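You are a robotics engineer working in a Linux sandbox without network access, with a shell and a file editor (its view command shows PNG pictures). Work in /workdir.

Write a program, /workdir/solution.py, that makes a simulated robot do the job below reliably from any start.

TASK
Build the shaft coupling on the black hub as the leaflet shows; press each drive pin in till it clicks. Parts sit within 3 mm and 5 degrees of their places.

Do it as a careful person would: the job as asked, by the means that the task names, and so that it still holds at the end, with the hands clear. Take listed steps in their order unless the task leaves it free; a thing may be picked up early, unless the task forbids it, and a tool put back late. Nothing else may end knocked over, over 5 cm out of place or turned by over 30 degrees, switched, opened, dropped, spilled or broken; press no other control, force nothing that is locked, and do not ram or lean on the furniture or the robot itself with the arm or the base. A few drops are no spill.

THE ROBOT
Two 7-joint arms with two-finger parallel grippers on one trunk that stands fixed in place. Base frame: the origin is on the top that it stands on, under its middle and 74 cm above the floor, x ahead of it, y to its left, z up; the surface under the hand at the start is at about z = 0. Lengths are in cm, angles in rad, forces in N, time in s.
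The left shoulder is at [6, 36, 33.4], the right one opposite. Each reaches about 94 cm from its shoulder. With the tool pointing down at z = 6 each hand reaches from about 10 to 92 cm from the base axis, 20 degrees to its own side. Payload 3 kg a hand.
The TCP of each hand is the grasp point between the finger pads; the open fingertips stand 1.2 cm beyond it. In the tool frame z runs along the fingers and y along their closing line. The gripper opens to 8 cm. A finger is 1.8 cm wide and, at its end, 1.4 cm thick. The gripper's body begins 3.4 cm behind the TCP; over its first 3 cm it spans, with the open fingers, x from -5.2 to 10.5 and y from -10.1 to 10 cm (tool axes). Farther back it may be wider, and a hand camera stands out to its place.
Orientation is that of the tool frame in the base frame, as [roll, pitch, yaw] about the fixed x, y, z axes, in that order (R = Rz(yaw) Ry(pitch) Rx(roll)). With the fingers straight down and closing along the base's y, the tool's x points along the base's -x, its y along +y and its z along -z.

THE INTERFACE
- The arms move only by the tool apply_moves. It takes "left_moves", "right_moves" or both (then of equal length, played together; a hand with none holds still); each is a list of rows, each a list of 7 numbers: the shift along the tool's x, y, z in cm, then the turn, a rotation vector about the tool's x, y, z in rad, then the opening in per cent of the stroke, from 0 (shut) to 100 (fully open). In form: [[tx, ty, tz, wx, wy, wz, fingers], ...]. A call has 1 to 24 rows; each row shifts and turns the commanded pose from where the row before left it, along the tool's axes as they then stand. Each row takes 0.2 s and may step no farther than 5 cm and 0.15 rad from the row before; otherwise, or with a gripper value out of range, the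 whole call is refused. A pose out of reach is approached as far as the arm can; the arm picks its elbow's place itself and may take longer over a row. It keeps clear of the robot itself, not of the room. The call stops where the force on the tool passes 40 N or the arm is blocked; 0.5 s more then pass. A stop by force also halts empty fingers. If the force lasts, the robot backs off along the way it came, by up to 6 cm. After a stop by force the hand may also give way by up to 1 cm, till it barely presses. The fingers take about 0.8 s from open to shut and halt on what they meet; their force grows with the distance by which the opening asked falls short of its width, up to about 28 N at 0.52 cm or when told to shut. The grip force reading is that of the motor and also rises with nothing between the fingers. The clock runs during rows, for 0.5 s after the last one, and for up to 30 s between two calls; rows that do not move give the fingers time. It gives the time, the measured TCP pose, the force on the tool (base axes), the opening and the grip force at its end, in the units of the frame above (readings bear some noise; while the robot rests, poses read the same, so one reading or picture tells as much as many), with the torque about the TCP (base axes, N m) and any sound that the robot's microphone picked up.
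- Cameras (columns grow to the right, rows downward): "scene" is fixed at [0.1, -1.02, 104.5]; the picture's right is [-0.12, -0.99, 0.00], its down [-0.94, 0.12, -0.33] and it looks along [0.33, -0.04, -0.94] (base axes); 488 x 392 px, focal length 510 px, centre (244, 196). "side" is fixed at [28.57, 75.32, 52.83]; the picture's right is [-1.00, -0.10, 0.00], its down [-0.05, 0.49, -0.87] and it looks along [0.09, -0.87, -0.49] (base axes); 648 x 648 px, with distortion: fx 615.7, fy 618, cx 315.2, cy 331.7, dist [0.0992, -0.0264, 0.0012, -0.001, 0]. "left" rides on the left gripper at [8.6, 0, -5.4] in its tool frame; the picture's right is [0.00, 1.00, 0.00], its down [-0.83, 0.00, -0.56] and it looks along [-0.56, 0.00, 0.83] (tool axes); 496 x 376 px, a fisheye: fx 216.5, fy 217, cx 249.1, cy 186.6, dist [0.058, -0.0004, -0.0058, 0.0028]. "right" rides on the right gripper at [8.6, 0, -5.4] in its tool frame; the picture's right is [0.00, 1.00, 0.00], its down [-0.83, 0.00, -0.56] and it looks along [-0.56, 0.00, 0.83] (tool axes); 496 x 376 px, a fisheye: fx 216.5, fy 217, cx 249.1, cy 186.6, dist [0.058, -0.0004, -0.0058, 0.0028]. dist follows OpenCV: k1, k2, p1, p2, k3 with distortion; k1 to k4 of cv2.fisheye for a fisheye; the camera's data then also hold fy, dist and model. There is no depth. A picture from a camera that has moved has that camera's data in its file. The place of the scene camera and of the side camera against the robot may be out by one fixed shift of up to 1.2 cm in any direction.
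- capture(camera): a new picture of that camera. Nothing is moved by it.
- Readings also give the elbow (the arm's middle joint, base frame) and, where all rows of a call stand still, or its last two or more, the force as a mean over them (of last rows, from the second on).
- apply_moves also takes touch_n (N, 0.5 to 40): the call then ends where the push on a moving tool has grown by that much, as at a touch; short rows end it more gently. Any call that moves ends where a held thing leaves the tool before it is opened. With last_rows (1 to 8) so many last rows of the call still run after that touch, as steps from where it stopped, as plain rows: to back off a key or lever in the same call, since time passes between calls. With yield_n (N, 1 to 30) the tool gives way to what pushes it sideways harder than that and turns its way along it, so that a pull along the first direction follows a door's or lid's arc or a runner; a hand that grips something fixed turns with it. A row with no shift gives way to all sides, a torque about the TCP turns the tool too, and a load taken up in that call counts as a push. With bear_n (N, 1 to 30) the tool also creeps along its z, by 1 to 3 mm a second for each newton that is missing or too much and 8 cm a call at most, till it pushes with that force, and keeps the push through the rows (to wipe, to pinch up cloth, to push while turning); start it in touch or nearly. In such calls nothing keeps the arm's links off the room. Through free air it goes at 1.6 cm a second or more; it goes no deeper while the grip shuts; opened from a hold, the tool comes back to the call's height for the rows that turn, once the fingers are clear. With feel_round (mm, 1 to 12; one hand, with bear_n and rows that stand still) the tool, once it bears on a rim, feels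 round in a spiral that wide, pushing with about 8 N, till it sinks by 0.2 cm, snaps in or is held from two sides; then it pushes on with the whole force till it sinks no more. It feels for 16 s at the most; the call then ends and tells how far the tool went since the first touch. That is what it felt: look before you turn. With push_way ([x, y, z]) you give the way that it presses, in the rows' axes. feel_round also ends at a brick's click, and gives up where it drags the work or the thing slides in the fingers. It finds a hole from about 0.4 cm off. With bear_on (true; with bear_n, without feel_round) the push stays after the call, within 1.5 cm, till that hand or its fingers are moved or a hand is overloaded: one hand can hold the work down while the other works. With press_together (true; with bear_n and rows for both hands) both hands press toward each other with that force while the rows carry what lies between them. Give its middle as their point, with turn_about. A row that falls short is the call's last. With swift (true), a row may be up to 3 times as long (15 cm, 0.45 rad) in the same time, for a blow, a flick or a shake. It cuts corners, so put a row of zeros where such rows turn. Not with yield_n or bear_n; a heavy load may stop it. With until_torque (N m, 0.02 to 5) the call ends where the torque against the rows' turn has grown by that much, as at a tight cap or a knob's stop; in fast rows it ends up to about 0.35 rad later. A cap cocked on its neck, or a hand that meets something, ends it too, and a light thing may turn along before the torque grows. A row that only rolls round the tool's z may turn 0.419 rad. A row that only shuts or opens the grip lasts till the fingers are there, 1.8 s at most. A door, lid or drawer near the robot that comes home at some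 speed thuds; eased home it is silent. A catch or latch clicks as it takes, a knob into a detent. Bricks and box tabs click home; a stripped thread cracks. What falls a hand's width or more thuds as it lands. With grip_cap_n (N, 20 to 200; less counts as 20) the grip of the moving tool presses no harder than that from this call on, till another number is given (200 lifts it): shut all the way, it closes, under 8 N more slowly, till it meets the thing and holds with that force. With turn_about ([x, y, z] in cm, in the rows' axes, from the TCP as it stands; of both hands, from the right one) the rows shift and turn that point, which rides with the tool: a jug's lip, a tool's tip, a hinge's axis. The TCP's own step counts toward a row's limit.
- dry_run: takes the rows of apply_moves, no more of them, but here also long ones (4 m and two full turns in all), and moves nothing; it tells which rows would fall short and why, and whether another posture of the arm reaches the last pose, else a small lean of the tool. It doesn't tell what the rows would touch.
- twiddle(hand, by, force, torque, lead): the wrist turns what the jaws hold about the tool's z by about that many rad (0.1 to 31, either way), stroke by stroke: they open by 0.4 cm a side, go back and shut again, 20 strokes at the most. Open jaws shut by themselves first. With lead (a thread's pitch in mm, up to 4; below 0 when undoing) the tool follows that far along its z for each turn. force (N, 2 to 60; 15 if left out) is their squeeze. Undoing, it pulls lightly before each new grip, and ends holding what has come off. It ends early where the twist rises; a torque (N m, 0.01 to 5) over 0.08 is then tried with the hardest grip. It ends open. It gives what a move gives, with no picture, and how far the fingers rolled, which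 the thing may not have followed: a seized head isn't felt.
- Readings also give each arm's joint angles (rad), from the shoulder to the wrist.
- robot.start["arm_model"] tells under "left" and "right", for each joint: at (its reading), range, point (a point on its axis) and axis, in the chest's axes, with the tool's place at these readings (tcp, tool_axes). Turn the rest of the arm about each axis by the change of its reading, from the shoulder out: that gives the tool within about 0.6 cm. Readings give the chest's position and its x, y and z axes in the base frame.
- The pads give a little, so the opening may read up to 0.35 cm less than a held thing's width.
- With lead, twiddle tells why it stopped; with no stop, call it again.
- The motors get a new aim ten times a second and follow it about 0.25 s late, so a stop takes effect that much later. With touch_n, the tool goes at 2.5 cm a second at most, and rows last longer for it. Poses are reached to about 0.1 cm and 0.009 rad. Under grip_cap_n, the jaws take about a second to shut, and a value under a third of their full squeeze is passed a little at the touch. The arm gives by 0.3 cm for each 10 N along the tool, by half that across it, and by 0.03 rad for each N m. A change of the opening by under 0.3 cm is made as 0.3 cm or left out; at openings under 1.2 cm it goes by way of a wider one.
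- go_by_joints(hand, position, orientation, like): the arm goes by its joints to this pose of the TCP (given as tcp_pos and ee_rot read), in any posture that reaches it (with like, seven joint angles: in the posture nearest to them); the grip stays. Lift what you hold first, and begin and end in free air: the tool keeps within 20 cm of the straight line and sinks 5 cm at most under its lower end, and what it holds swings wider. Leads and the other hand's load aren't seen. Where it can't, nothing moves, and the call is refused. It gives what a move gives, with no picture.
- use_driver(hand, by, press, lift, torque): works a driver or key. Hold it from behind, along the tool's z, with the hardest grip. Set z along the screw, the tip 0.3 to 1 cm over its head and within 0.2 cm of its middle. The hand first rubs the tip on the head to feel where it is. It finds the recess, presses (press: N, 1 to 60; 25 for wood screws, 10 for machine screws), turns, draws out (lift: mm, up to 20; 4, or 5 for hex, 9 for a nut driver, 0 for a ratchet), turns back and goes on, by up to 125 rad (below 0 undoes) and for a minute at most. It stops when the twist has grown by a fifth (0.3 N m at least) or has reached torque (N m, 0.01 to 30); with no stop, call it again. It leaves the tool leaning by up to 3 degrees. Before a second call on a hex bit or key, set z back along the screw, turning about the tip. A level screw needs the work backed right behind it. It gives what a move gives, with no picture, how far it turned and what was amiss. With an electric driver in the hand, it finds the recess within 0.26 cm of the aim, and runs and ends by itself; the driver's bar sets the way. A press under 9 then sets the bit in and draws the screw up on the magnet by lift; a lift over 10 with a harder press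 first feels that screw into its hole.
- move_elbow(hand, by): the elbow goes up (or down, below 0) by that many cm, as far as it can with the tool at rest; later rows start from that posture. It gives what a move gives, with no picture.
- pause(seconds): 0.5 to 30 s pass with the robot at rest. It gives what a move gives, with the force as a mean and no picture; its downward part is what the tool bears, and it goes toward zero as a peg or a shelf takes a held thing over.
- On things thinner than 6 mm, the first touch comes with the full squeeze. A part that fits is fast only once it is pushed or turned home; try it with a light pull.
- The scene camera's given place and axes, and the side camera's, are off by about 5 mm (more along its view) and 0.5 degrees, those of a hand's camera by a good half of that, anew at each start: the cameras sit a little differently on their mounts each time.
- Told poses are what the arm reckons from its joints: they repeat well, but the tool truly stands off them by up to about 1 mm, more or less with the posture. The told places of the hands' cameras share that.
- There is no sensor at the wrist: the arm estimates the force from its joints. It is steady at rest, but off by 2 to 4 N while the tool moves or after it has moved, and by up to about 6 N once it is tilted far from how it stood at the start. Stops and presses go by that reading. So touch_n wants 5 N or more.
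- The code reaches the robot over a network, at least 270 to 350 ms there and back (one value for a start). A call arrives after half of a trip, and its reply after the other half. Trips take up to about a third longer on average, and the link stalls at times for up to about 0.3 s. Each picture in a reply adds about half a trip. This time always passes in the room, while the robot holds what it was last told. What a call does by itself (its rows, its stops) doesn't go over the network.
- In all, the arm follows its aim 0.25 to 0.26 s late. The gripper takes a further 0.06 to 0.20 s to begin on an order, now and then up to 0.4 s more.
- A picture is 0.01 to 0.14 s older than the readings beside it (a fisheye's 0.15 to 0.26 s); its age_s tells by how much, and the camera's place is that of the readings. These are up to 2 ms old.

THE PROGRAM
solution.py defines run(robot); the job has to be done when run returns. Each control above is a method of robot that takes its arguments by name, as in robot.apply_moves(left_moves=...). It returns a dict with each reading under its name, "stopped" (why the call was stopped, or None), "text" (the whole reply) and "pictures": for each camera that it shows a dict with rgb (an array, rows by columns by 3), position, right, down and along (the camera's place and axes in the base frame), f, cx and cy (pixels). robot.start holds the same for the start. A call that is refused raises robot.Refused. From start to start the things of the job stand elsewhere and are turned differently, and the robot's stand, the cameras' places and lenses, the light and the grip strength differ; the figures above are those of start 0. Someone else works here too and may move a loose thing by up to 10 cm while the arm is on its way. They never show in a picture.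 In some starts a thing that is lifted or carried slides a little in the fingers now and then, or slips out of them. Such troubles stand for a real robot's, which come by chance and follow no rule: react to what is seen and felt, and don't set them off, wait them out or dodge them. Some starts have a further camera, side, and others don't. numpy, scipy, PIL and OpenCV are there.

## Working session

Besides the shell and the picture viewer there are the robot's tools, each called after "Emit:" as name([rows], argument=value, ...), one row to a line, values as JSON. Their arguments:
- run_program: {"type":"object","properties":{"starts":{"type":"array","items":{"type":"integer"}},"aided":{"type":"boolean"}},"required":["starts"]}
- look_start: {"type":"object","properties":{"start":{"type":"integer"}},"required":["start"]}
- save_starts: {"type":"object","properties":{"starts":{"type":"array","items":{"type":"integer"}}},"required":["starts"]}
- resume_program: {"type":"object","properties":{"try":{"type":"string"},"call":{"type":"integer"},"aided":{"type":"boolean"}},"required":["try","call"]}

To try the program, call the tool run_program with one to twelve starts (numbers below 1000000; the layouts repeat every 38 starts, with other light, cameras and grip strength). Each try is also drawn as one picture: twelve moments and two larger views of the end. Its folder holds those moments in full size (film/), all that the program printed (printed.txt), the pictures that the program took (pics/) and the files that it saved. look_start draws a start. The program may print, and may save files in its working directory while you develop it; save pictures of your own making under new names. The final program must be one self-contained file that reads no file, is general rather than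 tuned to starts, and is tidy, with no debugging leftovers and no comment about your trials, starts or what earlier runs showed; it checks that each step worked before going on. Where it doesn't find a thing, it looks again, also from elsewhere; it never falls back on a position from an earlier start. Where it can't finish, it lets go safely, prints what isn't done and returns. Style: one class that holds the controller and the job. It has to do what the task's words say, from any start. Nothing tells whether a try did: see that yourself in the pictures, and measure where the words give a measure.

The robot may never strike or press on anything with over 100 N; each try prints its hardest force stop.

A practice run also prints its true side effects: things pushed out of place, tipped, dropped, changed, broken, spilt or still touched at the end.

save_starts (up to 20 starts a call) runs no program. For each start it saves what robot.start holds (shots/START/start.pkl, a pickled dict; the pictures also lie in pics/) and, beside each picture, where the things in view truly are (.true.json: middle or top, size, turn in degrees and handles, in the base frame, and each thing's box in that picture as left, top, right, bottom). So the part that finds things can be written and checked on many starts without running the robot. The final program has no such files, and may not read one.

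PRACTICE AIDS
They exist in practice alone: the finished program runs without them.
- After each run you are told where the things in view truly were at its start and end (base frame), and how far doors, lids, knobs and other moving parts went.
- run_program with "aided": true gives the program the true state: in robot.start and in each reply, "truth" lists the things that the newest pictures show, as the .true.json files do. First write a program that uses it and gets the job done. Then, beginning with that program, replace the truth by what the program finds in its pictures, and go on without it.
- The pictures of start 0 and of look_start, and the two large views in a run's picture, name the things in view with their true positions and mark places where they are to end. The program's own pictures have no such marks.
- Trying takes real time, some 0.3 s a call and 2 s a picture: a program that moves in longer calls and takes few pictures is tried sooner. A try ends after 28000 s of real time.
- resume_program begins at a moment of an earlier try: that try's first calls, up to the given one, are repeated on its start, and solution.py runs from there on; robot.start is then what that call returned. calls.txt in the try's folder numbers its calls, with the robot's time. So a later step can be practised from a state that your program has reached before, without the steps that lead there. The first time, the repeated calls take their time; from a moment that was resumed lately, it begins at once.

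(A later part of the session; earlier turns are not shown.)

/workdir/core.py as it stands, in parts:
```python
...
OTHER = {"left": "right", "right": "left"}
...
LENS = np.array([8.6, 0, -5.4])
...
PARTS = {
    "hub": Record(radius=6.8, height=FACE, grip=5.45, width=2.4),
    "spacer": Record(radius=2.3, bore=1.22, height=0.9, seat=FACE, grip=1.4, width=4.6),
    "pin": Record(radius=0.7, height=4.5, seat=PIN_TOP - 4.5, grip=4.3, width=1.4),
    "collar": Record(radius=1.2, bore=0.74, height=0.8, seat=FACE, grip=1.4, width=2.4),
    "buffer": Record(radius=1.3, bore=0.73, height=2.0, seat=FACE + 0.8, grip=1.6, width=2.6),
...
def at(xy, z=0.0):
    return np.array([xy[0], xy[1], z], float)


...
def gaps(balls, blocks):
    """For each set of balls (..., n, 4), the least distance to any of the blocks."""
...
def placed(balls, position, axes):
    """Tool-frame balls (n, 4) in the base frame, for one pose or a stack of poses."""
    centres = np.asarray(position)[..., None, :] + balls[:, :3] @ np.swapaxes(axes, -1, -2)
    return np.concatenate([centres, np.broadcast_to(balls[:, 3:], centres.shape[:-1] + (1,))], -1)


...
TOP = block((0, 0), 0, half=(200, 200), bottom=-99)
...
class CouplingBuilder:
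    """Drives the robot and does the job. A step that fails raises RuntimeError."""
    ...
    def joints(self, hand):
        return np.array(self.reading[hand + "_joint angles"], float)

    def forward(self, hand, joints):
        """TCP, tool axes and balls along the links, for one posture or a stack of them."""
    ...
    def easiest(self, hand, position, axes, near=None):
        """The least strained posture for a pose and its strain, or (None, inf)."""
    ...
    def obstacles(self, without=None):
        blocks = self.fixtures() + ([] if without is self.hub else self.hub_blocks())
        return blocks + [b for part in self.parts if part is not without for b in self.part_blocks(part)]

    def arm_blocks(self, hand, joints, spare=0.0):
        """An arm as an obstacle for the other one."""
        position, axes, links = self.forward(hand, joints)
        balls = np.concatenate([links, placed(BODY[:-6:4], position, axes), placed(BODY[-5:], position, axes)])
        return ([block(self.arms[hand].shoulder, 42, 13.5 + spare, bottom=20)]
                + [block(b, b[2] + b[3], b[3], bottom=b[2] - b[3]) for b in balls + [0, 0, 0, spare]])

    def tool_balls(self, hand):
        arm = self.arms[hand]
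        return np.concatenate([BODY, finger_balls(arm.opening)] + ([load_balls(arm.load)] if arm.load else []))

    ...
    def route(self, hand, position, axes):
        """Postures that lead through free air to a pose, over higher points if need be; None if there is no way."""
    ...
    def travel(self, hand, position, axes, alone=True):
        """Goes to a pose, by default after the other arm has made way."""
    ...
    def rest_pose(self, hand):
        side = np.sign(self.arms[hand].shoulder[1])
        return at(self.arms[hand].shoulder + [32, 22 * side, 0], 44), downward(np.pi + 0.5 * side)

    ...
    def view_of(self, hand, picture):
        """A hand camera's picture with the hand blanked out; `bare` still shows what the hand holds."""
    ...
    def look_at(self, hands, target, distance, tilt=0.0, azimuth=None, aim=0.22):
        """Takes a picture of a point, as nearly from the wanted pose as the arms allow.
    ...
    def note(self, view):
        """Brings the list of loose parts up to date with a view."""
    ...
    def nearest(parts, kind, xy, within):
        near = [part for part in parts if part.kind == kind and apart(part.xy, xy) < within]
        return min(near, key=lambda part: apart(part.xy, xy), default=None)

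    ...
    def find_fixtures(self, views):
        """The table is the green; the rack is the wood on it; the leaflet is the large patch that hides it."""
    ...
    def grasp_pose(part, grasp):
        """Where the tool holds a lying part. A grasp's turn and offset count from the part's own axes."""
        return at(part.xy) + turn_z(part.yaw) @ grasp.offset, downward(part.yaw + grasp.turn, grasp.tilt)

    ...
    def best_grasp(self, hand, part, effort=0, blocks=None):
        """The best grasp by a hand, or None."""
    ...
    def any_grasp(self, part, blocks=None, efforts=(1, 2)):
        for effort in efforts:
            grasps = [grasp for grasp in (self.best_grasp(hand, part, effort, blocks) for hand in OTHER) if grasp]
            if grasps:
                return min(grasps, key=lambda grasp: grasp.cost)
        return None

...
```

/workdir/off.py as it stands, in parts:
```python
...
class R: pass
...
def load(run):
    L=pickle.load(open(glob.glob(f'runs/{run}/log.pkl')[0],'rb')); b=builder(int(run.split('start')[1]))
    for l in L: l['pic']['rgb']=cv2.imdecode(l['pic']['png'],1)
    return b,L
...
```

View /workdir/v/a.png

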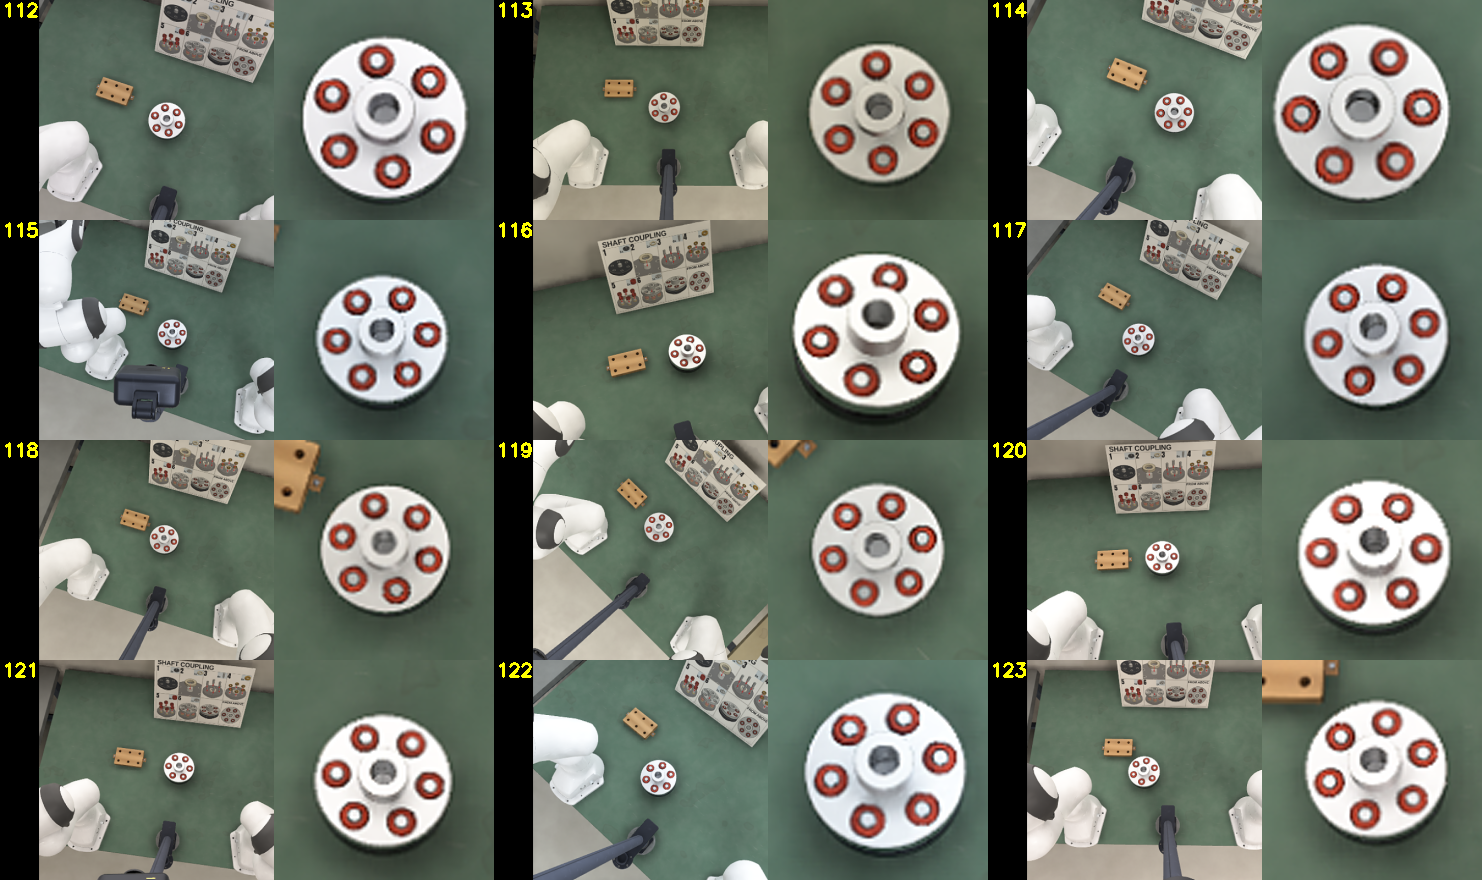

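View /workdir/runs/025_start123/film.png

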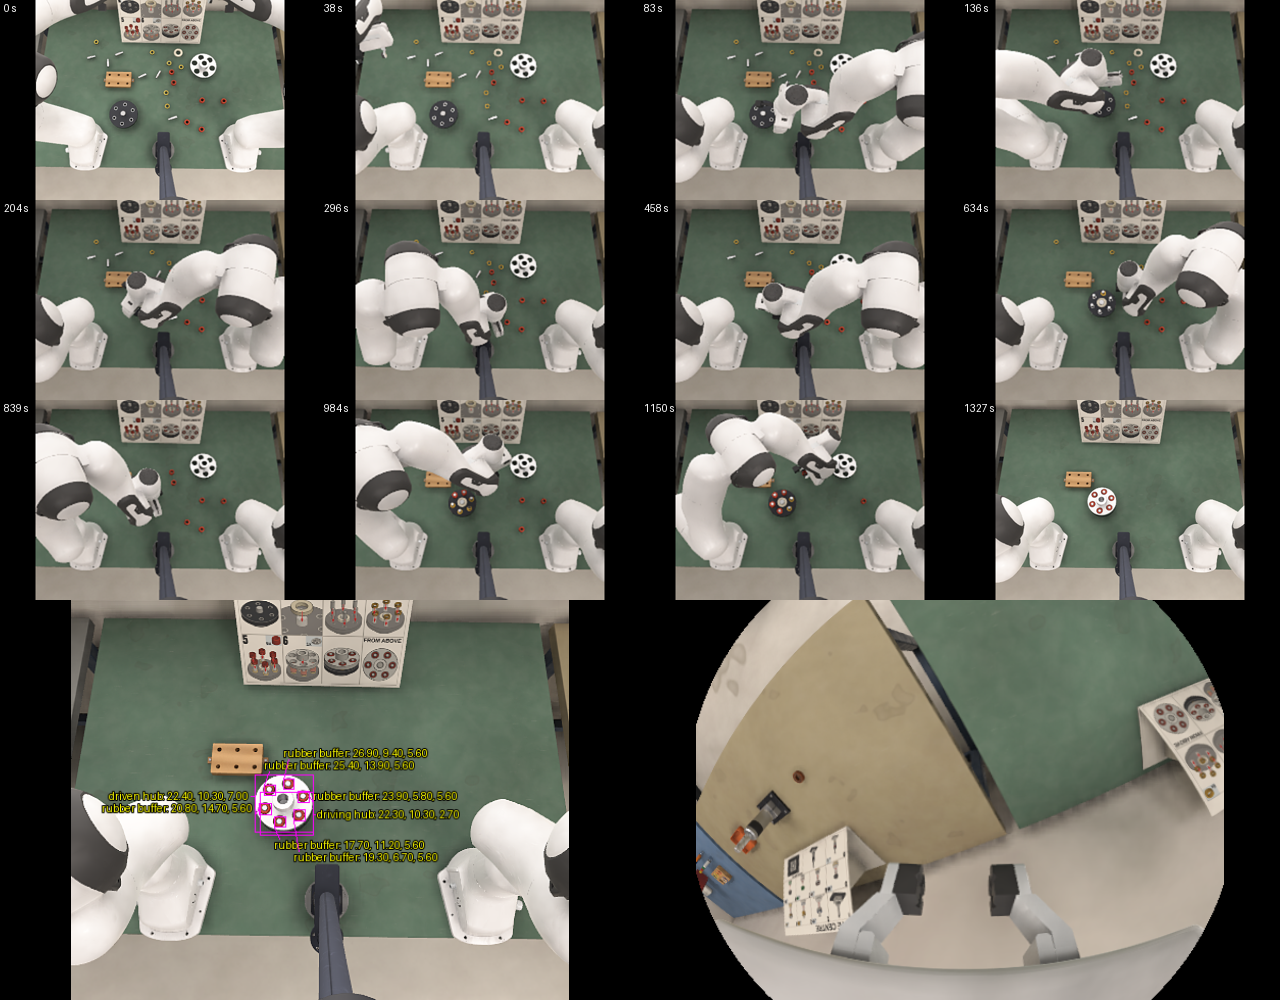

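View /workdir/runs/025_start115/film.png

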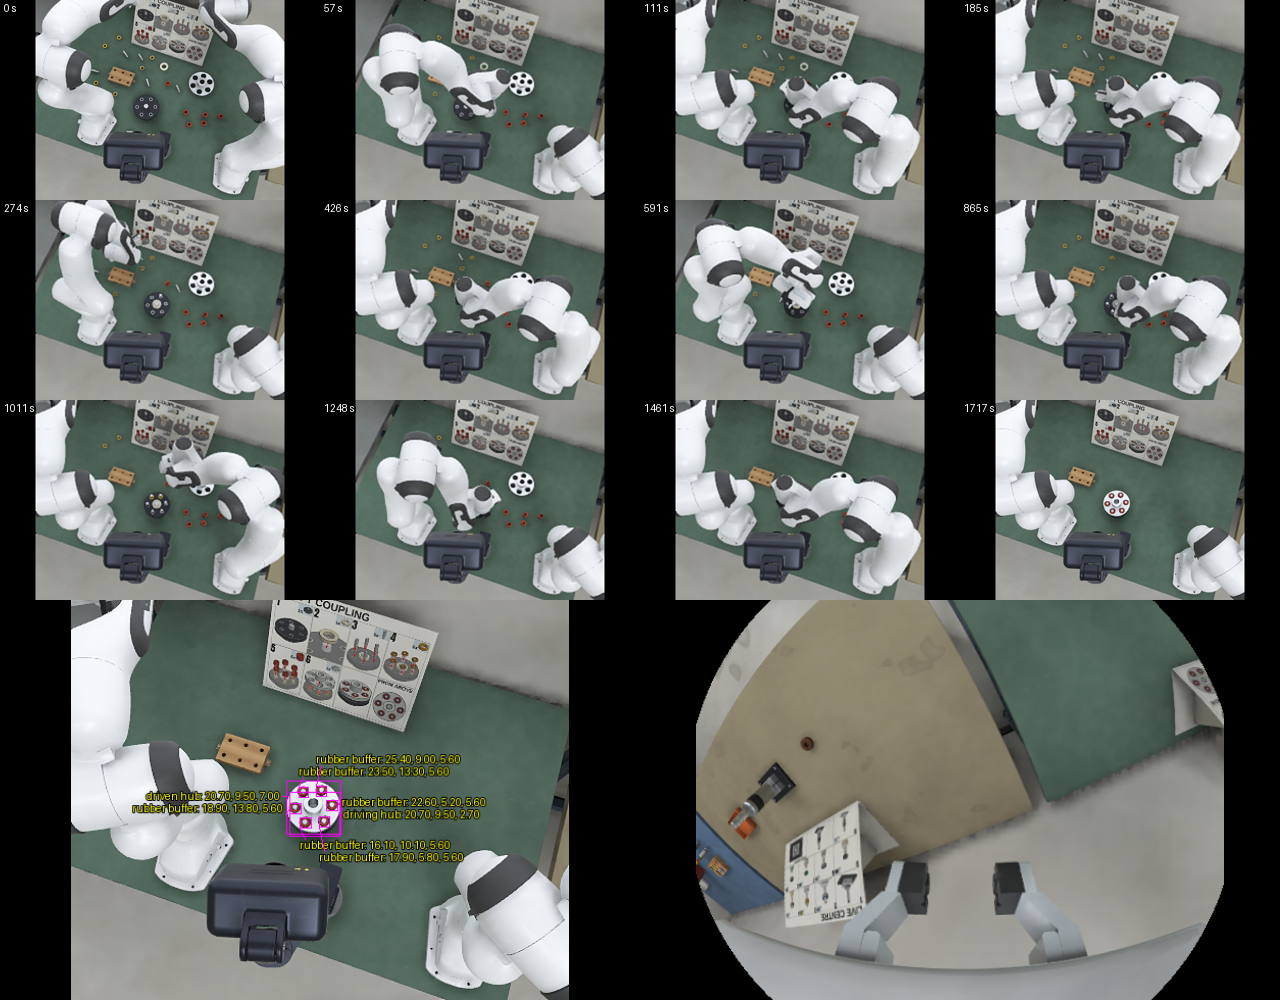

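```bash
cd /workdir && head -5 runs/025_start115/calls.txt | cut -c1-250; wc -l runs/025_start115/calls.txt; ls runs/025_start115/pics | head -5;  ls runs/025_start115/pics | wc -l
```

```text
1 1.3 s apply_moves
2 3.0 s apply_moves
3 5.7 s go_by_joints
4 7.4 s go_by_joints
5 7.7 s capture
812 runs/025_start115/calls.txt
000_left.json
000_left.png
000_right.json
000_right.png
000_scene.json
282
```

```bash
cd /workdir && python3 - <<'E'
import json,glob,numpy as np
for f in sorted(glob.glob('runs/025_start115/pics/*.json')):
    d=json.load(open(f))
    if 'scene' in f or 'side' in f: continue
    p=np.array(d['position']);a=np.array(d['along'])
    if p[0]<22 and abs(p[1]-14)<18: print(f.split('/')[-1],p.round(0),(p-a*p[2]/a[2]).round(0)[:2])
E
grep -n capture runs/025_start115/calls.txt | awk '{print NR": "$2}' | tr '\n' ' ' | cut -c1-1500
```

```text
019_left.json [20. 14. 40.] [21. 12.]
031_left.json [18. 14. 28.] [19. 12.]
033_left.json [19. 14. 21.] [25. 15.]
036_left.json [19. 13. 19.] [21.  8.]
038_left.json [17. 13. 21.] [12.  9.]
042_right.json [18. 14. 28.] [21. 15.]
045_right.json [14. 14. 19.] [27. 15.]
047_right.json [15. 13. 17.] [26. 17.]
050_right.json [17. 18. 19.] [19.  5.]
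053_right.json [20. 17. 18.] [12.  7.]
068_left.json [21.  9. 28.] [23.  8.]
071_left.json [18.  8. 19.] [30. 13.]
073_left.json [18. 11. 17.] [28.  5.]
081_right.json [21. 10. 28.] [23. 11.]
085_right.json [19.  7. 17.] [27. 16.]
088_right.json [18. 12. 19.] [29.  4.]
101_right.json [18.  9. 18.] [30. 11.]
136_left.json [18. 10. 18.] [30.  8.]
167_right.json [19.  7. 18.] [26. 17.]
233_left.json [ 7. 13. 23.] [ 8. 12.]
237_left.json [ 5. 16. 22.] [ 9. 10.]
242_right.json [ 4. 17. 17.] [ 9. 13.]
295_left.json [ 7. 14. 23.] [ 9. 12.]
299_left.json [ 5. 16. 22.] [ 9. 11.]
302_left.json [11. 15. 19.] [ 5. 17.]
351_left.json [ 7. 14. 23.] [ 8. 12.]
356_left.json [ 4. 16. 22.] [ 8. 11.]
359_left.json [11. 15. 19.] [ 5. 17.]
363_right.json [ 5. 16. 20.] [ 9. 12.]
365_right.json [ 5. 16. 20.] [ 9. 12.]
367_right.json [ 5. 16. 20.] [ 9. 12.]
370_right.json [ 5. 16. 20.] [ 9. 12.]
372_right.json [ 5. 16. 20.] [ 9. 12.]
374_right.json [ 5. 16. 20.] [ 9. 12.]
376_right.json [ 5. 16. 20.] [ 9. 12.]
379_left.json [ 7. 15. 18.] [ 8. 15.]
384_left.json [ 3. 19. 15.] [ 4. 18.]
416_right.json [21.  6. 18.] [22. 19.]
437_right.json [18. 10. 18.] [30.  8.]
459_right.json [19.  7. 18.] [26. 17.]
480_right.json [21. 31. 15.] [19. 34.]
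654_left.json [20. 12. 18.] [24.  1.]
679_right.json [18. 10. 18.] [30.  8.]
702_right.json [21.  6. 18.] [22. 19.]
863_right.json [21. 10. 21.] [19. 23.]
1: 7.7 2: 13.4 3: 15.8 4: 19.6 5: 27.3 6: 30.6 7: 36.6 8: 39.7 9: 52.1 10: 54.6 11: 57.3 12: 60.1 13: 70.8 14: 73.2 15: 75.0 16: 82.5 17: 96.9 18: 123.3 19: 126.6 20: 129.8 21: 134.4 22: 143.8 23: 147.0 24: 150.4 25: 153.7 26: 165.3 27: 168.9 28: 179.4 29: 201.7 30: 204.9 31: 240.1 32: 266.9 33: 270.4 34: 308.2 35: 337.8 36: 341.4 37: 352.9 38: 371.6 39: 375.2 40: 410.9 41: 435.7 42: 442.7 43: 454.0 44: 466.5 45: 469.9 46: 484.4 47: 504.4 48: 508.5 49: 543.8 50: 569.5 51: 577.3 52: 584.0 53: 597.6 54: 601.2 55: 612.3 56: 624.9 57: 628.2 58: 659.4 59: 687.4 60: 694.6 61: 701.3 62: 714.1 63: 721.5 64: 728.6 65: 735.9 66: 743.5 67: 750.9 68: 758.6 69: 771.0 70: 777.3 71: 800.1 72: 813.1 73: 816.4 74: 850.4 75: 872.9 76: 876.1 77: 886.6 78: 911.3 79: 914.7 80: 925.0 81: 953.5 82: 957.6 83: 961.1 84: 976.7 85: 992.0 86: 993.9 87: 997.3 88: 1020.1 89: 1029.2 90: 1032.7 91: 1042.8 92: 1069.4 93: 1073.2 94: 1088.0 95: 1106.9 96: 1110.7 97: 1134.3 98: 1143.5 99: 1146.9 100: 1167.2 101: 1174.8 102: 1178.2 103: 1191.5 104: 1221.2 105: 1224.6 106: 1236.1 107: 1262.6 108: 1266.3 109: 1280.2 110: 1308.3 111: 1313.0 112: 1327.8 113: 1357.7 114: 1361.1 115: 1373.1 116: 1402.3 117: 1405.5 118: 1418.1 119: 1437.0 120: 1438.9 121: 1442.1 122: 1454.5 123: 1484.6 124: 1487.8 125: 1500.0 126: 1519.2 127: 1523.2 128: 1535.4 129: 1575.8 130: 1579.0 131: 1592.5 132: 1620.6 133: 1624.7 134: 1638.4 135: 1676.0 136: 1680.1 137: 1692.2 
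```

```bash
cd /workdir && python3 - <<'E'
import cv2,numpy as np
fs=['019_left','233_left','237_left','302_left','376_right','384_left']
ims=[cv2.imread(f'runs/025_start115/pics/{f}.png') for f in fs]
for i,f in zip(ims,fs): cv2.putText(i,f,(2,16),0,.6,(0,255,255),2)
cv2.imwrite('v/b.png',np.vstack([np.hstack(ims[:3]),np.hstack(ims[3:])]))
E
sed -n 205,365p runs/025_start115/calls.txt | awk '{printf "%s:%s:%s ", $1,$2,substr($4,1,3)}'
```

```text
205:455.5:app 206:460.5:go_ 207:466.2:go_ 208:466.5:cap 209:468.2:app 210:469.6:go_ 211:469.9:cap 212:473.3:app 213:474.5:app 214:476.1:app 215:477.8:app 216:484.1:go_ 217:484.4:cap 218:486.1:go_ 219:488.9:app 220:491.2:app 221:493.2:app 222:494.9:app 223:498.5:go_ 224:499.8:go_ 225:504.1:go_ 226:504.4:cap 227:506.1:app 228:508.2:go_ 229:508.5:cap 230:511.9:app 231:513.1:app 232:514.7:app 233:516.4:app 234:519.8:go_ 235:524.2:go_ 236:528.2:app 237:529.6:app 238:531.3:app 239:533.1:app 240:537.0:go_ 241:540.4:go_ 242:543.5:go_ 243:543.8:cap 244:545.2:go_ 245:547.9:app 246:550.6:app 247:554.3:app 248:557.1:app 249:559.1:app 250:560.4:app 251:564.9:go_ 252:569.2:go_ 253:569.5:cap 254:571.0:app 255:574.9:go_ 256:577.0:go_ 257:577.3:cap 258:578.8:app 259:583.7:go_ 260:584.0:cap 261:585.7:app 262:591.0:go_ 263:597.3:go_ 264:597.6:cap 265:599.1:app 266:600.9:go_ 267:601.2:cap 268:604.3:app 269:605.8:app 270:607.2:app 271:609.0:app 272:612.0:go_ 273:612.3:cap 274:614.0:go_ 275:616.8:app 276:619.0:app 277:620.6:app 278:622.5:app 279:624.5:go_ 280:624.9:cap 281:626.5:app 282:627.9:go_ 283:628.2:cap 284:631.5:app 285:632.8:app 286:634.2:app 287:635.8:app 288:638.0:go_ 289:642.5:go_ 290:646.5:app 291:648.1:app 292:649.8:app 293:651.4:app 294:654.6:go_ 295:659.0:go_ 296:659.4:cap 297:661.4:go_ 298:664.0:app 299:666.3:app 300:671.3:app 301:674.1:app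 302:676.1:app 303:677.4:app 304:682.9:go_ 305:687.1:go_ 306:687.4:cap 307:688.9:app 308:693.0:go_ 309:694.3:go_ 310:694.6:cap 311:696.1:app 312:701.0:go_ 313:701.3:cap 314:703.0:app 315:709.4:go_ 316:713.8:go_ 317:714.1:cap 318:721.1:go_ 319:721.5:cap 320:728.3:go_ 321:728.6:cap 322:735.5:go_ 323:735.9:cap 324:743.2:go_ 325:743.5:cap 326:750.6:go_ 327:750.9:cap 328:758.3:go_ 329:758.6:cap 330:766.6:go_ 331:770.7:go_ 332:771.0:cap 333:772.5:app 334:773.9:go_ 335:777.0:go_ 336:777.3:cap 337:780.7:app 338:781.9:app 339:783.5:app 340:785.7:app 341:797.4:app 342:799.8:go_ 343:800.1:cap 344:801.8:go_ 345:804.6:app 346:806.8:app 347:808.8:app 348:810.7:app 349:812.8:go_ 350:813.1:cap 351:814.8:app 352:816.1:go_ 353:816.4:cap 354:819.8:app 355:821.0:app 356:822.6:app 357:824.2:app 358:826.4:go_ 359:830.8:go_ 360:834.9:app 361:836.5:app 362:838.1:app 363:839.7:app 364:842.9:go_ 365:848.9:go_ 
```

View /workdir/v/b.png

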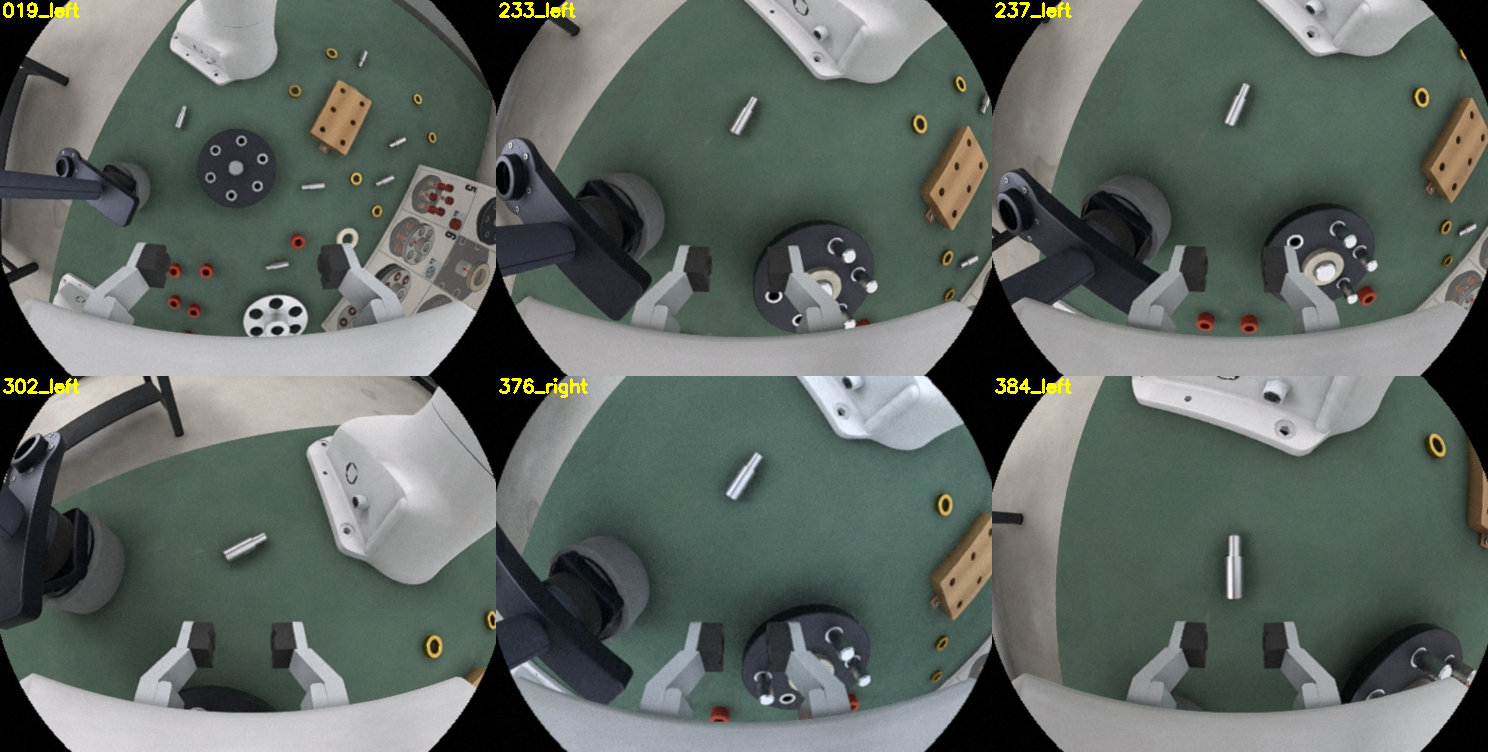

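Emit:
save_starts(starts=[115])

```text
shots/115: start.pkl, pics/000_scene.true.json, pics/000_right.true.json, pics/000_left.true.json, pics/000_side.true.json
```

```bash
cd /workdir && cat off.py; cat runs/025_start115/pics/237_left.json; cat proxy.py | head -80; cat exp.py
```

```text
from core import *; from tools import *
import time,glob,collections
np.set_printoptions(precision=3,suppress=True,linewidth=170)
class R: pass
def builder(n):
    r=R(); r.start=pickle.load(open(f'shots/{n%38}/start.pkl','rb')); return CouplingBuilder(r)
def view(b,l):
    b.reading=dict(b.reading); h=l['hand']; b.reading[h+'_tcp_pos']=l['pose'][0]; b.reading[h+'_ee_rot']=Rotation.from_matrix(l['pose'][1]).as_euler('xyz'); b.reading[h+'_width']=l['opening']
    return b.view_of(h,l['pic'])
def draw(v,outs,rgb,k=3):
    im=cv2.resize(rgb[...,::-1],None,fx=k,fy=k,interpolation=cv2.INTER_CUBIC)
    for o in outs:
        for u in project(v,o[1]): cv2.circle(im,tuple(((u+.5)*k-.5).round().astype(int).tolist()),1,(255,0,255),-1)
    return im
def mosaic(b,V,z=0,cell=1/6):
    x,y=np.meshgrid(np.arange(80,-5,-cell),np.arange(62,-62,-cell),indexing='ij'); P=np.dstack([x,y,0*x+z]); best=np.full(x.shape,1e9); im=np.zeros(P.shape)
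    for v in V:
        c=np.moveaxis(sample(v,project(v,P)),0,-1); d=np.linalg.norm(P-v.position,axis=-1); d[~np.isfinite(c[...,0])]=1e9
        m=d<best; best[m]=d[m]; im[m]=c[m]
    im=np.clip(im*[80,98,83],0,255).astype(np.uint8)[...,::-1].copy()
    for k in b.obstacles():
        g=gaps(np.c_[P.reshape(-1,3)+[0,0,.1],np.zeros(x.size)][:,None],[k]).reshape(x.shape)
        cs,_=cv2.findContours((g<0).astype(np.uint8),cv2.RETR_LIST,cv2.CHAIN_APPROX_NONE); cv2.drawContours(im,cs,-1,(255,0,255),1)
    return im
def load(run):
    L=pickle.load(open(glob.glob(f'runs/{run}/log.pkl')[0],'rb')); b=builder(int(run.split('start')[1]))
    for l in L: l['pic']['rgb']=cv2.imdecode(l['pic']['png'],1)
    return b,L
def restore(b,l):
    import copy
    for k,x in copy.deepcopy(l['state']).items(): setattr(b,k,x)
    return view(b,l)
{"position": [4.57, 15.97, 22.33], "right": [0.8101, 0.5863, -0.0014], "down": [0.5615, -0.7752, 0.2897], "along": [0.1688, -0.2354, -0.9571], "f": 216.5, "cx": 249.1, "cy": 186.6, "fy": 217.0, "dist": [0.058, -0.0004, -0.0058, 0.0028], "model": "fisheye", "age_s": 0.189}

import pickle, time, traceback
class Proxy:
    def __init__(s,robot):
        s._r=robot; s.start=robot.start; s.Refused=robot.Refused; s.out=open('out.txt','w',buffering=1); s.n=0; s.truth=robot.start.get('truth'); s.b=None; s.wall={}; s.t0=time.time()
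    def watch(s,b):
        import copy
        s.b=b; s.L=[]; old=b.view_of; oldm=b.measure
        def view_of(hand,pic):
            p=dict(pic); p['png']=cv2.imencode('.png',p.pop('rgb'))[1]
            s.L.append(dict(n=s.n,who=s.who,hand=hand,pic=p,pose=b.pose(hand),opening=b.reading[hand+'_width'],truth=s.truth,state=copy.deepcopy({k:getattr(b,k) for k in('arms','parts','hub','stacks','rack','leaflet','table')})))
            return old(hand,pic)
        def measure(views,part):
            import sys
            r=oldm(views,part); f=sys._getframe(1); f=f.f_back if f.f_code.co_name[0]=='<' else f
            if f.f_code.co_name not in('spot_parts','find_hub'): s.note('     m',part.kind,len(views),r.xy.round(2),round(r.yaw,3),'rise',round(r.rise,2),'fit',round(r.fit,2),s.off(r))
            return r
        b.view_of=view_of; b.measure=measure
    def off(s,r):
        if not s.truth: return ''
        t=min(s.truth,key=lambda t:apart(t['centre'],r.xy))
        return ('err',(r.xy-t['centre'][:2]).round(2).tolist()) if apart(t['centre'],r.xy)<1.5 else ''
    def fitted(s,kind,xy):
        T=[t for t in s.truth or [] if {'cover':'driven'}.get(kind,kind) in t['name'] and apart(t['centre'],xy)<3]
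        return [(np.round(np.array(t['centre'])-at(xy),2).tolist(),t['tilt']) for t in T]
    def save(s): s.note('WALL',s.wall,time.time()-s.t0,time.process_time(),time.ctime(s.t0)); pickle.dump(s.L,open('log.pkl','wb'))
    def note(s,*a): print(*a,file=s.out)
    def __getattr__(s,name):
        def f(**k):
            import sys
            fr=sys._getframe(1); who=[]
            while fr and fr.f_code.co_name not in('run','build'):
                if fr.f_code.co_name[0]!='<': who.append(fr.f_code.co_name)
                fr=fr.f_back
            who=s.who='/'.join(who[::-1])
            h=k.get('hand') or k.get('camera') or ('left' if 'left_moves' in k else 'right')
            t0=time.time()
            try: r=getattr(s._r,name)(**k)
            except s.Refused as e:
                s.note('   REFUSED',who,h,np.round(k.get('position',0),1),np.round(k.get('like',0),2),str(e)[:150]); raise
            s.wall[name]=s.wall.get(name,0)+time.time()-t0; s.n+=1; s.truth=r.get('truth',s.truth)
            if name=='pause': s.note(s.n,who,'PAUSE',r['left_width'],r['left_grip_force'],r['right_width'],r['right_grip_force']); return r
            if name=='capture': s.note(s.n,who,h,'PIC'); return r
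            ex=[l[:170] for l in r['text'].split('\n') if not l.startswith(('left_','right_','chest','time','left joints','right joints','stops so','head pan'))]
            if name=='dry_run': s.note(s.n,who,h,ex); return r
            s.note(s.n,r['time_s'],who,h[0],r[h+'_tcp_pos'],'F',r[h+'_contact_force'],'w',r[h+'_width'],r[h+'_grip_force'],*([np.round(r[h+'_joint angles'],1)] if name=='go_by_joints' else []),*ex,s.inhand(r,h))
            return r
        return f
    def inhand(s,r,h):
        if not s.truth or not s.b or not s.b.arms[h].load: return ''
        p=np.array(r[h+'_tcp_pos']); R=Rotation.from_euler('xyz',r[h+'_ee_rot']).as_matrix()
        t=min(s.truth,key=lambda t:np.linalg.norm(t['centre']-p))
        return f"<{t['name'][-6:]} {np.round(R.T@(t['centre']-p),2)} {t['tilt']}>" if np.linalg.norm(t['centre']-p)<4 else ''

def run(robot):
    robot=Proxy(robot); b=CouplingBuilder(robot); robot.watch(b)
    try: b.build()
    except Exception: robot.note(traceback.format_exc()); print(traceback.format_exc()[-400:])
    robot.save()
```

```bash
cd /workdir && cat > t3.py <<'E'
from off import *
import json
r=R(); r.start=pickle.load(open('shots/115/start.pkl','rb')); b=CouplingBuilder(r)
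def setarm(b,hand,p,ax,q=None):
    q=b.easiest(hand,p,ax)[0] if q is None else q
    b.reading=dict(b.reading); b.reading[hand+'_tcp_pos']=p; b.reading[hand+'_ee_rot']=Rotation.from_matrix(ax).as_euler('xyz'); b.reading[hand+'_joint angles']=q; b.arms[hand].aim=(p,ax)
CAM=np.array([[0,1,0],[-.83,0,-.56],[-.56,0,.83]]).T
def vw(name):
    d=json.load(open(f'runs/025_start115/pics/{name}.json')); d['rgb']=cv2.imread(f'runs/025_start115/pics/{name}.png')[...,::-1]
    A=np.array([d['right'],d['down'],d['along']]).T; ax=Rotation.from_matrix(A@np.linalg.inv(CAM)).as_matrix(); p=d['position']-ax@LENS
    h=name.split('_')[1]; setarm(b,h,p,ax); return b.view_of(h,d)
V=[vw(n.split('/')[-1][:-5]) for n in sorted(glob.glob('runs/025_start115/pics/0[0-2]*.json')) if '000' not in n][:8]
b.find_fixtures(V)
b.hub=Record(kind='hub',xy=np.array([20.7,9.5]),yaw=np.radians(-127))
b.stacks=[['pin']]*3+[[]]*3+[['spacer']]
setarm(b,'right',*b.rest_pose('right'))
v=vw('237_left'); b.note(v)
pin=b.nearest(b.parts,'pin',(5,18),6); print(pin,b.table,b.leaflet)
E
cat > t4.py <<'E'
from t3 import *
print('direct',b.best_grasp('left',pin),b.best_grasp('right',pin))
g=b.any_grasp(pin); print(g)
p,ax=b.grasp_pose(pin,g); b.arms['left'].opening=g.opening
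print(p-5.5*ax[:,2], b.joints('left'), b.easiest('left',p-5.5*ax[:,2],ax), b.easiest('left',p,ax))
print(b.route('left',p-5.5*ax[:,2],ax))
E
python3 t4.py
```

```text
namespace(kind='pin', xy=array([ 3.196, 17.211]), yaw=np.float64(1.7886854202050966), rise=np.float64(3.2043013223072806e-06), fit=np.float64(1.2571401927592258), range=np.float64(22.40657174453365)) [[-12.75 -50.25]
 [ 72.75  73.75]] [np.float64(70.5), np.float64(14.375), 0.0, 20, np.float64(21.125), 0.0, -9.0, 27.0, 0.5]
direct None None
namespace(hand='left', turn=0.0, tilt=0.5, width=1.4, opening=2.9, room=0.5, offset=array([-0.6  , -0.   ,  1.655]), cost=np.float64(4.092856702266741))
[ 3.896 14.05   6.481] [ 0.667 -0.525  0.874  2.953  0.664  0.96  -0.032] (array([0.746, 0.011, 0.859, 2.94 , 0.177, 0.688, 0.088]), np.float64(1.7681958396002018)) (array([ 2.079,  0.225, -0.328,  2.95 ,  0.539,  0.513, -0.153]), np.float64(1.3062065028586751))
None
```

```bash
cd /workdir && cat >> t4.py <<'E'
hand='left'; P=p-5.5*ax[:,2]
start=b.joints(hand); goal=b.easiest(hand,P,ax)[0]
fix=b.obstacles(); oth=b.arm_blocks('right',b.joints('right'))
def prof(qs):
    path=np.concatenate([np.linspace(a,c,8) for a,c in zip(qs,qs[1:])]); pos,axs,links=b.forward(hand,path)
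    for nm,bl in (('obst',fix),('other',oth),('top',[TOP])):
        print(nm,'tool',gaps(placed(b.tool_balls(hand),pos,axs),bl).round(1),'links',gaps(links[:,2:],bl).round(1))
    print(pos.round(1).T)
prof([start,goal])
print(b.easiest(hand,P,ax,start))
prof([start,b.easiest(hand,P,ax,start)[0]])
print(b.arms['left'].low,b.arms['left'].high)
E
python3 t4.py | tail -18
```

```text
direct None None
namespace(hand='left', turn=0.0, tilt=0.5, width=1.4, opening=2.9, room=0.5, offset=array([-0.6  , -0.   ,  1.655]), cost=np.float64(4.092856702266741))
[ 3.896 14.05   6.481] [ 0.667 -0.525  0.874  2.953  0.664  0.96  -0.032] (array([0.746, 0.011, 0.859, 2.94 , 0.177, 0.688, 0.088]), np.float64(1.7681958396002018)) (array([ 2.079,  0.225, -0.328,  2.95 ,  0.539,  0.513, -0.153]), np.float64(1.3062065028586751))
None
obst tool [1.4 1.3 0.8 0.3 0.3 0.8 1.9 1.6] links [1.3 1.3 1.3 1.2 1.3 1.3 1.4 1.6]
other tool [99. 99. 99. 99. 99. 99. 99. 99.] links [99. 99. 99. 99. 99. 99. 99. 99.]
top tool [13.2 12.  10.7  9.5  8.3  7.2  6.1  5. ] links [99. 99. 99. 99. 99. 99. 99. 99.]
[[ 8.4  8.2  7.8  7.3  6.7  5.9  5.   3.9]
 [10.6 11.2 11.7 12.2 12.6 13.1 13.6 14.1]
 [14.6 13.4 12.3 11.1  9.9  8.7  7.6  6.5]]
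(array([0.746, 0.011, 0.859, 2.94 , 0.177, 0.688, 0.088]), np.float64(1.7681958396002018))
obst tool [1.4 1.3 0.8 0.3 0.3 0.8 1.9 1.6] links [1.3 1.3 1.3 1.2 1.3 1.3 1.4 1.6]
other tool [99. 99. 99. 99. 99. 99. 99. 99.] links [99. 99. 99. 99. 99. 99. 99. 99.]
top tool [13.2 12.  10.7  9.5  8.3  7.2  6.1  5. ] links [99. 99. 99. 99. 99. 99. 99. 99.]
[[ 8.4  8.2  7.8  7.3  6.7  5.9  5.   3.9]
 [10.6 11.2 11.7 12.2 12.6 13.1 13.6 14.1]
 [14.6 13.4 12.3 11.1  9.9  8.7  7.6  6.5]]
[-2.862 -1.728 -2.862  0.105 -2.862 -0.576 -3.648] [2.862 1.728 2.862 3.037 2.862 3.124 2.077]
```

```bash
cd /workdir && cat > t5.py <<'E'
from t3 import *
import sys
from multiprocessing import Pool
def follow(hand,s,g):
    p,ax,_=b.forward(hand,g); setarm(b,hand,p,ax,g); b.arms[hand].parked=False; return True
b.follow=follow; b.look=lambda h:None
b.stacks=[['pin']]*3+[[]]*3+[['spacer']]
def one(seed):
    rng=np.random.default_rng(seed)
    b.hub=Record(kind='hub',xy=np.array([rng.uniform(22,30),rng.uniform(-9,9)]),yaw=0.)
    while True:
        part=Record(kind=rng.choice(['pin','pin','collar','buffer']),xy=np.array([rng.uniform(-2,14),rng.uniform(-28,28)]),yaw=rng.uniform(-3.14,3.14))
        b.parts=[]
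        if gaps(np.r_[part.xy,1,3.5][None],b.obstacles())>0: break
    b.parts=[part]
    for h in OTHER: setarm(b,h,*b.rest_pose(h)); b.arms[h].parked=True; b.arms[h].bad_poses=[]; b.arms[h].opening=8.; b.arms[h].load=None
    out=[]
    for k in range(6):
        g=b.any_grasp(part)
        if not g: out.append('nograsp'); break
        h=g.hand; tilt=max(g.tilt,0)
        try:
            st='look'; b.look_at([h],at(part.xy,.8),13+2*PARTS[part.kind].radius+6*tilt,tilt,part.yaw+g.turn)
            p,ax=b.grasp_pose(part,g); b.arms[h].opening=g.opening
            st='go'; b.travel(h,p-5.5*ax[:,2],ax)
            q=p-ax[:,2]*(10.5-p[2])/-ax[2,2]; qq=b.easiest(h,q,ax,b.joints(h))[0]
            if qq is not None: setarm(b,h,q,ax,qq)
            b.parts=[]
            out.append('ok' if b.route(h,*b.rest_pose(h)) else 'creep'); break
        except RuntimeError: out.append(st)
    return seed,part.kind,part.xy.round(0),out
if __name__=='__main__':
    t=time.time(); res=Pool(2).map(one,range(int(sys.argv[1])),4)
    print(collections.Counter(' '.join(r[3]) for r in res),time.time()-t)
    for r in res:
        if r[3]!=['ok'] and len(sys.argv)>2: print(r)
E
python3 t5.py 200 v | tail -70
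```

```text
namespace(kind='pin', xy=array([ 3.196, 17.211]), yaw=np.float64(1.7886854202050966), rise=np.float64(3.2043013223072806e-06), fit=np.float64(1.2571401927592258), range=np.float64(22.40657174453365)) [[-12.75 -50.25]
 [ 72.75  73.75]] [np.float64(70.5), np.float64(14.375), 0.0, 20, np.float64(21.125), 0.0, -9.0, 27.0, 0.5]
Counter({'ok': 153, 'creep': 14, 'nograsp': 7, 'go ok': 5, 'go nograsp': 5, 'go go nograsp': 4, 'go go ok': 3, 'go creep': 2, 'go go go nograsp': 1, 'go go go go look look': 1, 'go look look look look look': 1, 'go go go go nograsp': 1, 'go go look look look look': 1, 'go go go look look look': 1, 'go go go go creep': 1}) 161.47892475128174
(0, np.str_('pin'), array([-2., 18.]), ['go', 'go', 'go', 'nograsp'])
(11, np.str_('collar'), array([ -2., -20.]), ['go', 'go', 'go', 'go', 'look', 'look'])
(13, np.str_('pin'), array([ 3., 18.]), ['go', 'ok'])
(19, np.str_('pin'), array([ -1., -11.]), ['nograsp'])
(23, np.str_('pin'), array([  1., -16.]), ['go', 'go', 'nograsp'])
(27, np.str_('pin'), array([ -2., -17.]), ['nograsp'])
(29, np.str_('pin'), array([  2., -21.]), ['creep'])
(40, np.str_('pin'), array([-1., 11.]), ['go', 'nograsp'])
(47, np.str_('pin'), array([ 1., 20.]), ['go', 'look', 'look', 'look', 'look', 'look'])
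(51, np.str_('pin'), array([ 2., 16.]), ['go', 'go', 'ok'])
(58, np.str_('buffer'), array([ 1., 19.]), ['creep'])
(67, np.str_('pin'), array([  4., -15.]), ['go', 'ok'])
(68, np.str_('pin'), array([ 1., 14.]), ['go', 'nograsp'])
(79, np.str_('buffer'), array([ -1., -23.]), ['go', 'creep'])
(87, np.str_('pin'), array([-1., 21.]), ['go', 'nograsp'])
(90, np.str_('pin'), array([ 5., 11.]), ['nograsp'])
(92, np.str_('pin'), array([  0., -17.]), ['go', 'go', 'go', 'go', 'nograsp'])
(94, np.str_('pin'), array([ -1., -10.]), ['nograsp'])
(95, np.str_('pin'), array([ 1., 16.]), ['go', 'nograsp'])
(102, np.str_('pin'), array([ 3., 10.]), ['go', 'nograsp'])
(110, np.str_('pin'), array([  6., -15.]), ['creep'])
(119, np.str_('collar'), array([ 0., 14.]), ['go', 'ok'])
(122, np.str_('collar'), array([ 1., 18.]), ['go', 'go', 'look', 'look', 'look', 'look'])
(123, np.str_('buffer'), array([  1., -18.]), ['creep'])
(125, np.str_('pin'), array([  1., -22.]), ['nograsp'])
(130, np.str_('buffer'), array([ 5., 14.]), ['creep'])
(131, np.str_('collar'), array([  0., -23.]), ['creep'])
(139, np.str_('pin'), array([ 10., -15.]), ['creep'])
(144, np.str_('buffer'), array([ -1., -11.]), ['go', 'creep'])
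(145, np.str_('pin'), array([ 1., 21.]), ['go', 'go', 'nograsp'])
(149, np.str_('collar'), array([10., -2.]), ['nograsp'])
(154, np.str_('buffer'), array([ 1., 23.]), ['go', 'ok'])
(156, np.str_('collar'), array([ -1., -14.]), ['go', 'go', 'ok'])
(157, np.str_('pin'), array([ 1., -9.]), ['creep'])
(158, np.str_('pin'), array([ 8., 14.]), ['creep'])
(161, np.str_('pin'), array([ 11., -14.]), ['creep'])
(162, np.str_('collar'), array([  2., -16.]), ['go', 'ok'])
(163, np.str_('pin'), array([ 11., -14.]), ['creep'])
(164, np.str_('pin'), array([  1., -18.]), ['go', 'go', 'go', 'look', 'look', 'look'])
(166, np.str_('collar'), array([  5., -20.]), ['creep'])
(171, np.str_('pin'), array([ 2., 18.]), ['go', 'go', 'ok'])
(172, np.str_('buffer'), array([ 3., 15.]), ['creep'])
(175, np.str_('collar'), array([ -1., -22.]), ['go', 'go', 'go', 'go', 'creep'])
(180, np.str_('pin'), array([  1., -18.]), ['nograsp'])
(182, np.str_('pin'), array([ 3., 16.]), ['go', 'go', 'nograsp'])
(183, np.str_('pin'), array([-1., 15.]), ['go', 'go', 'nograsp'])
(191, np.str_('pin'), array([ 3., 15.]), ['creep'])
```

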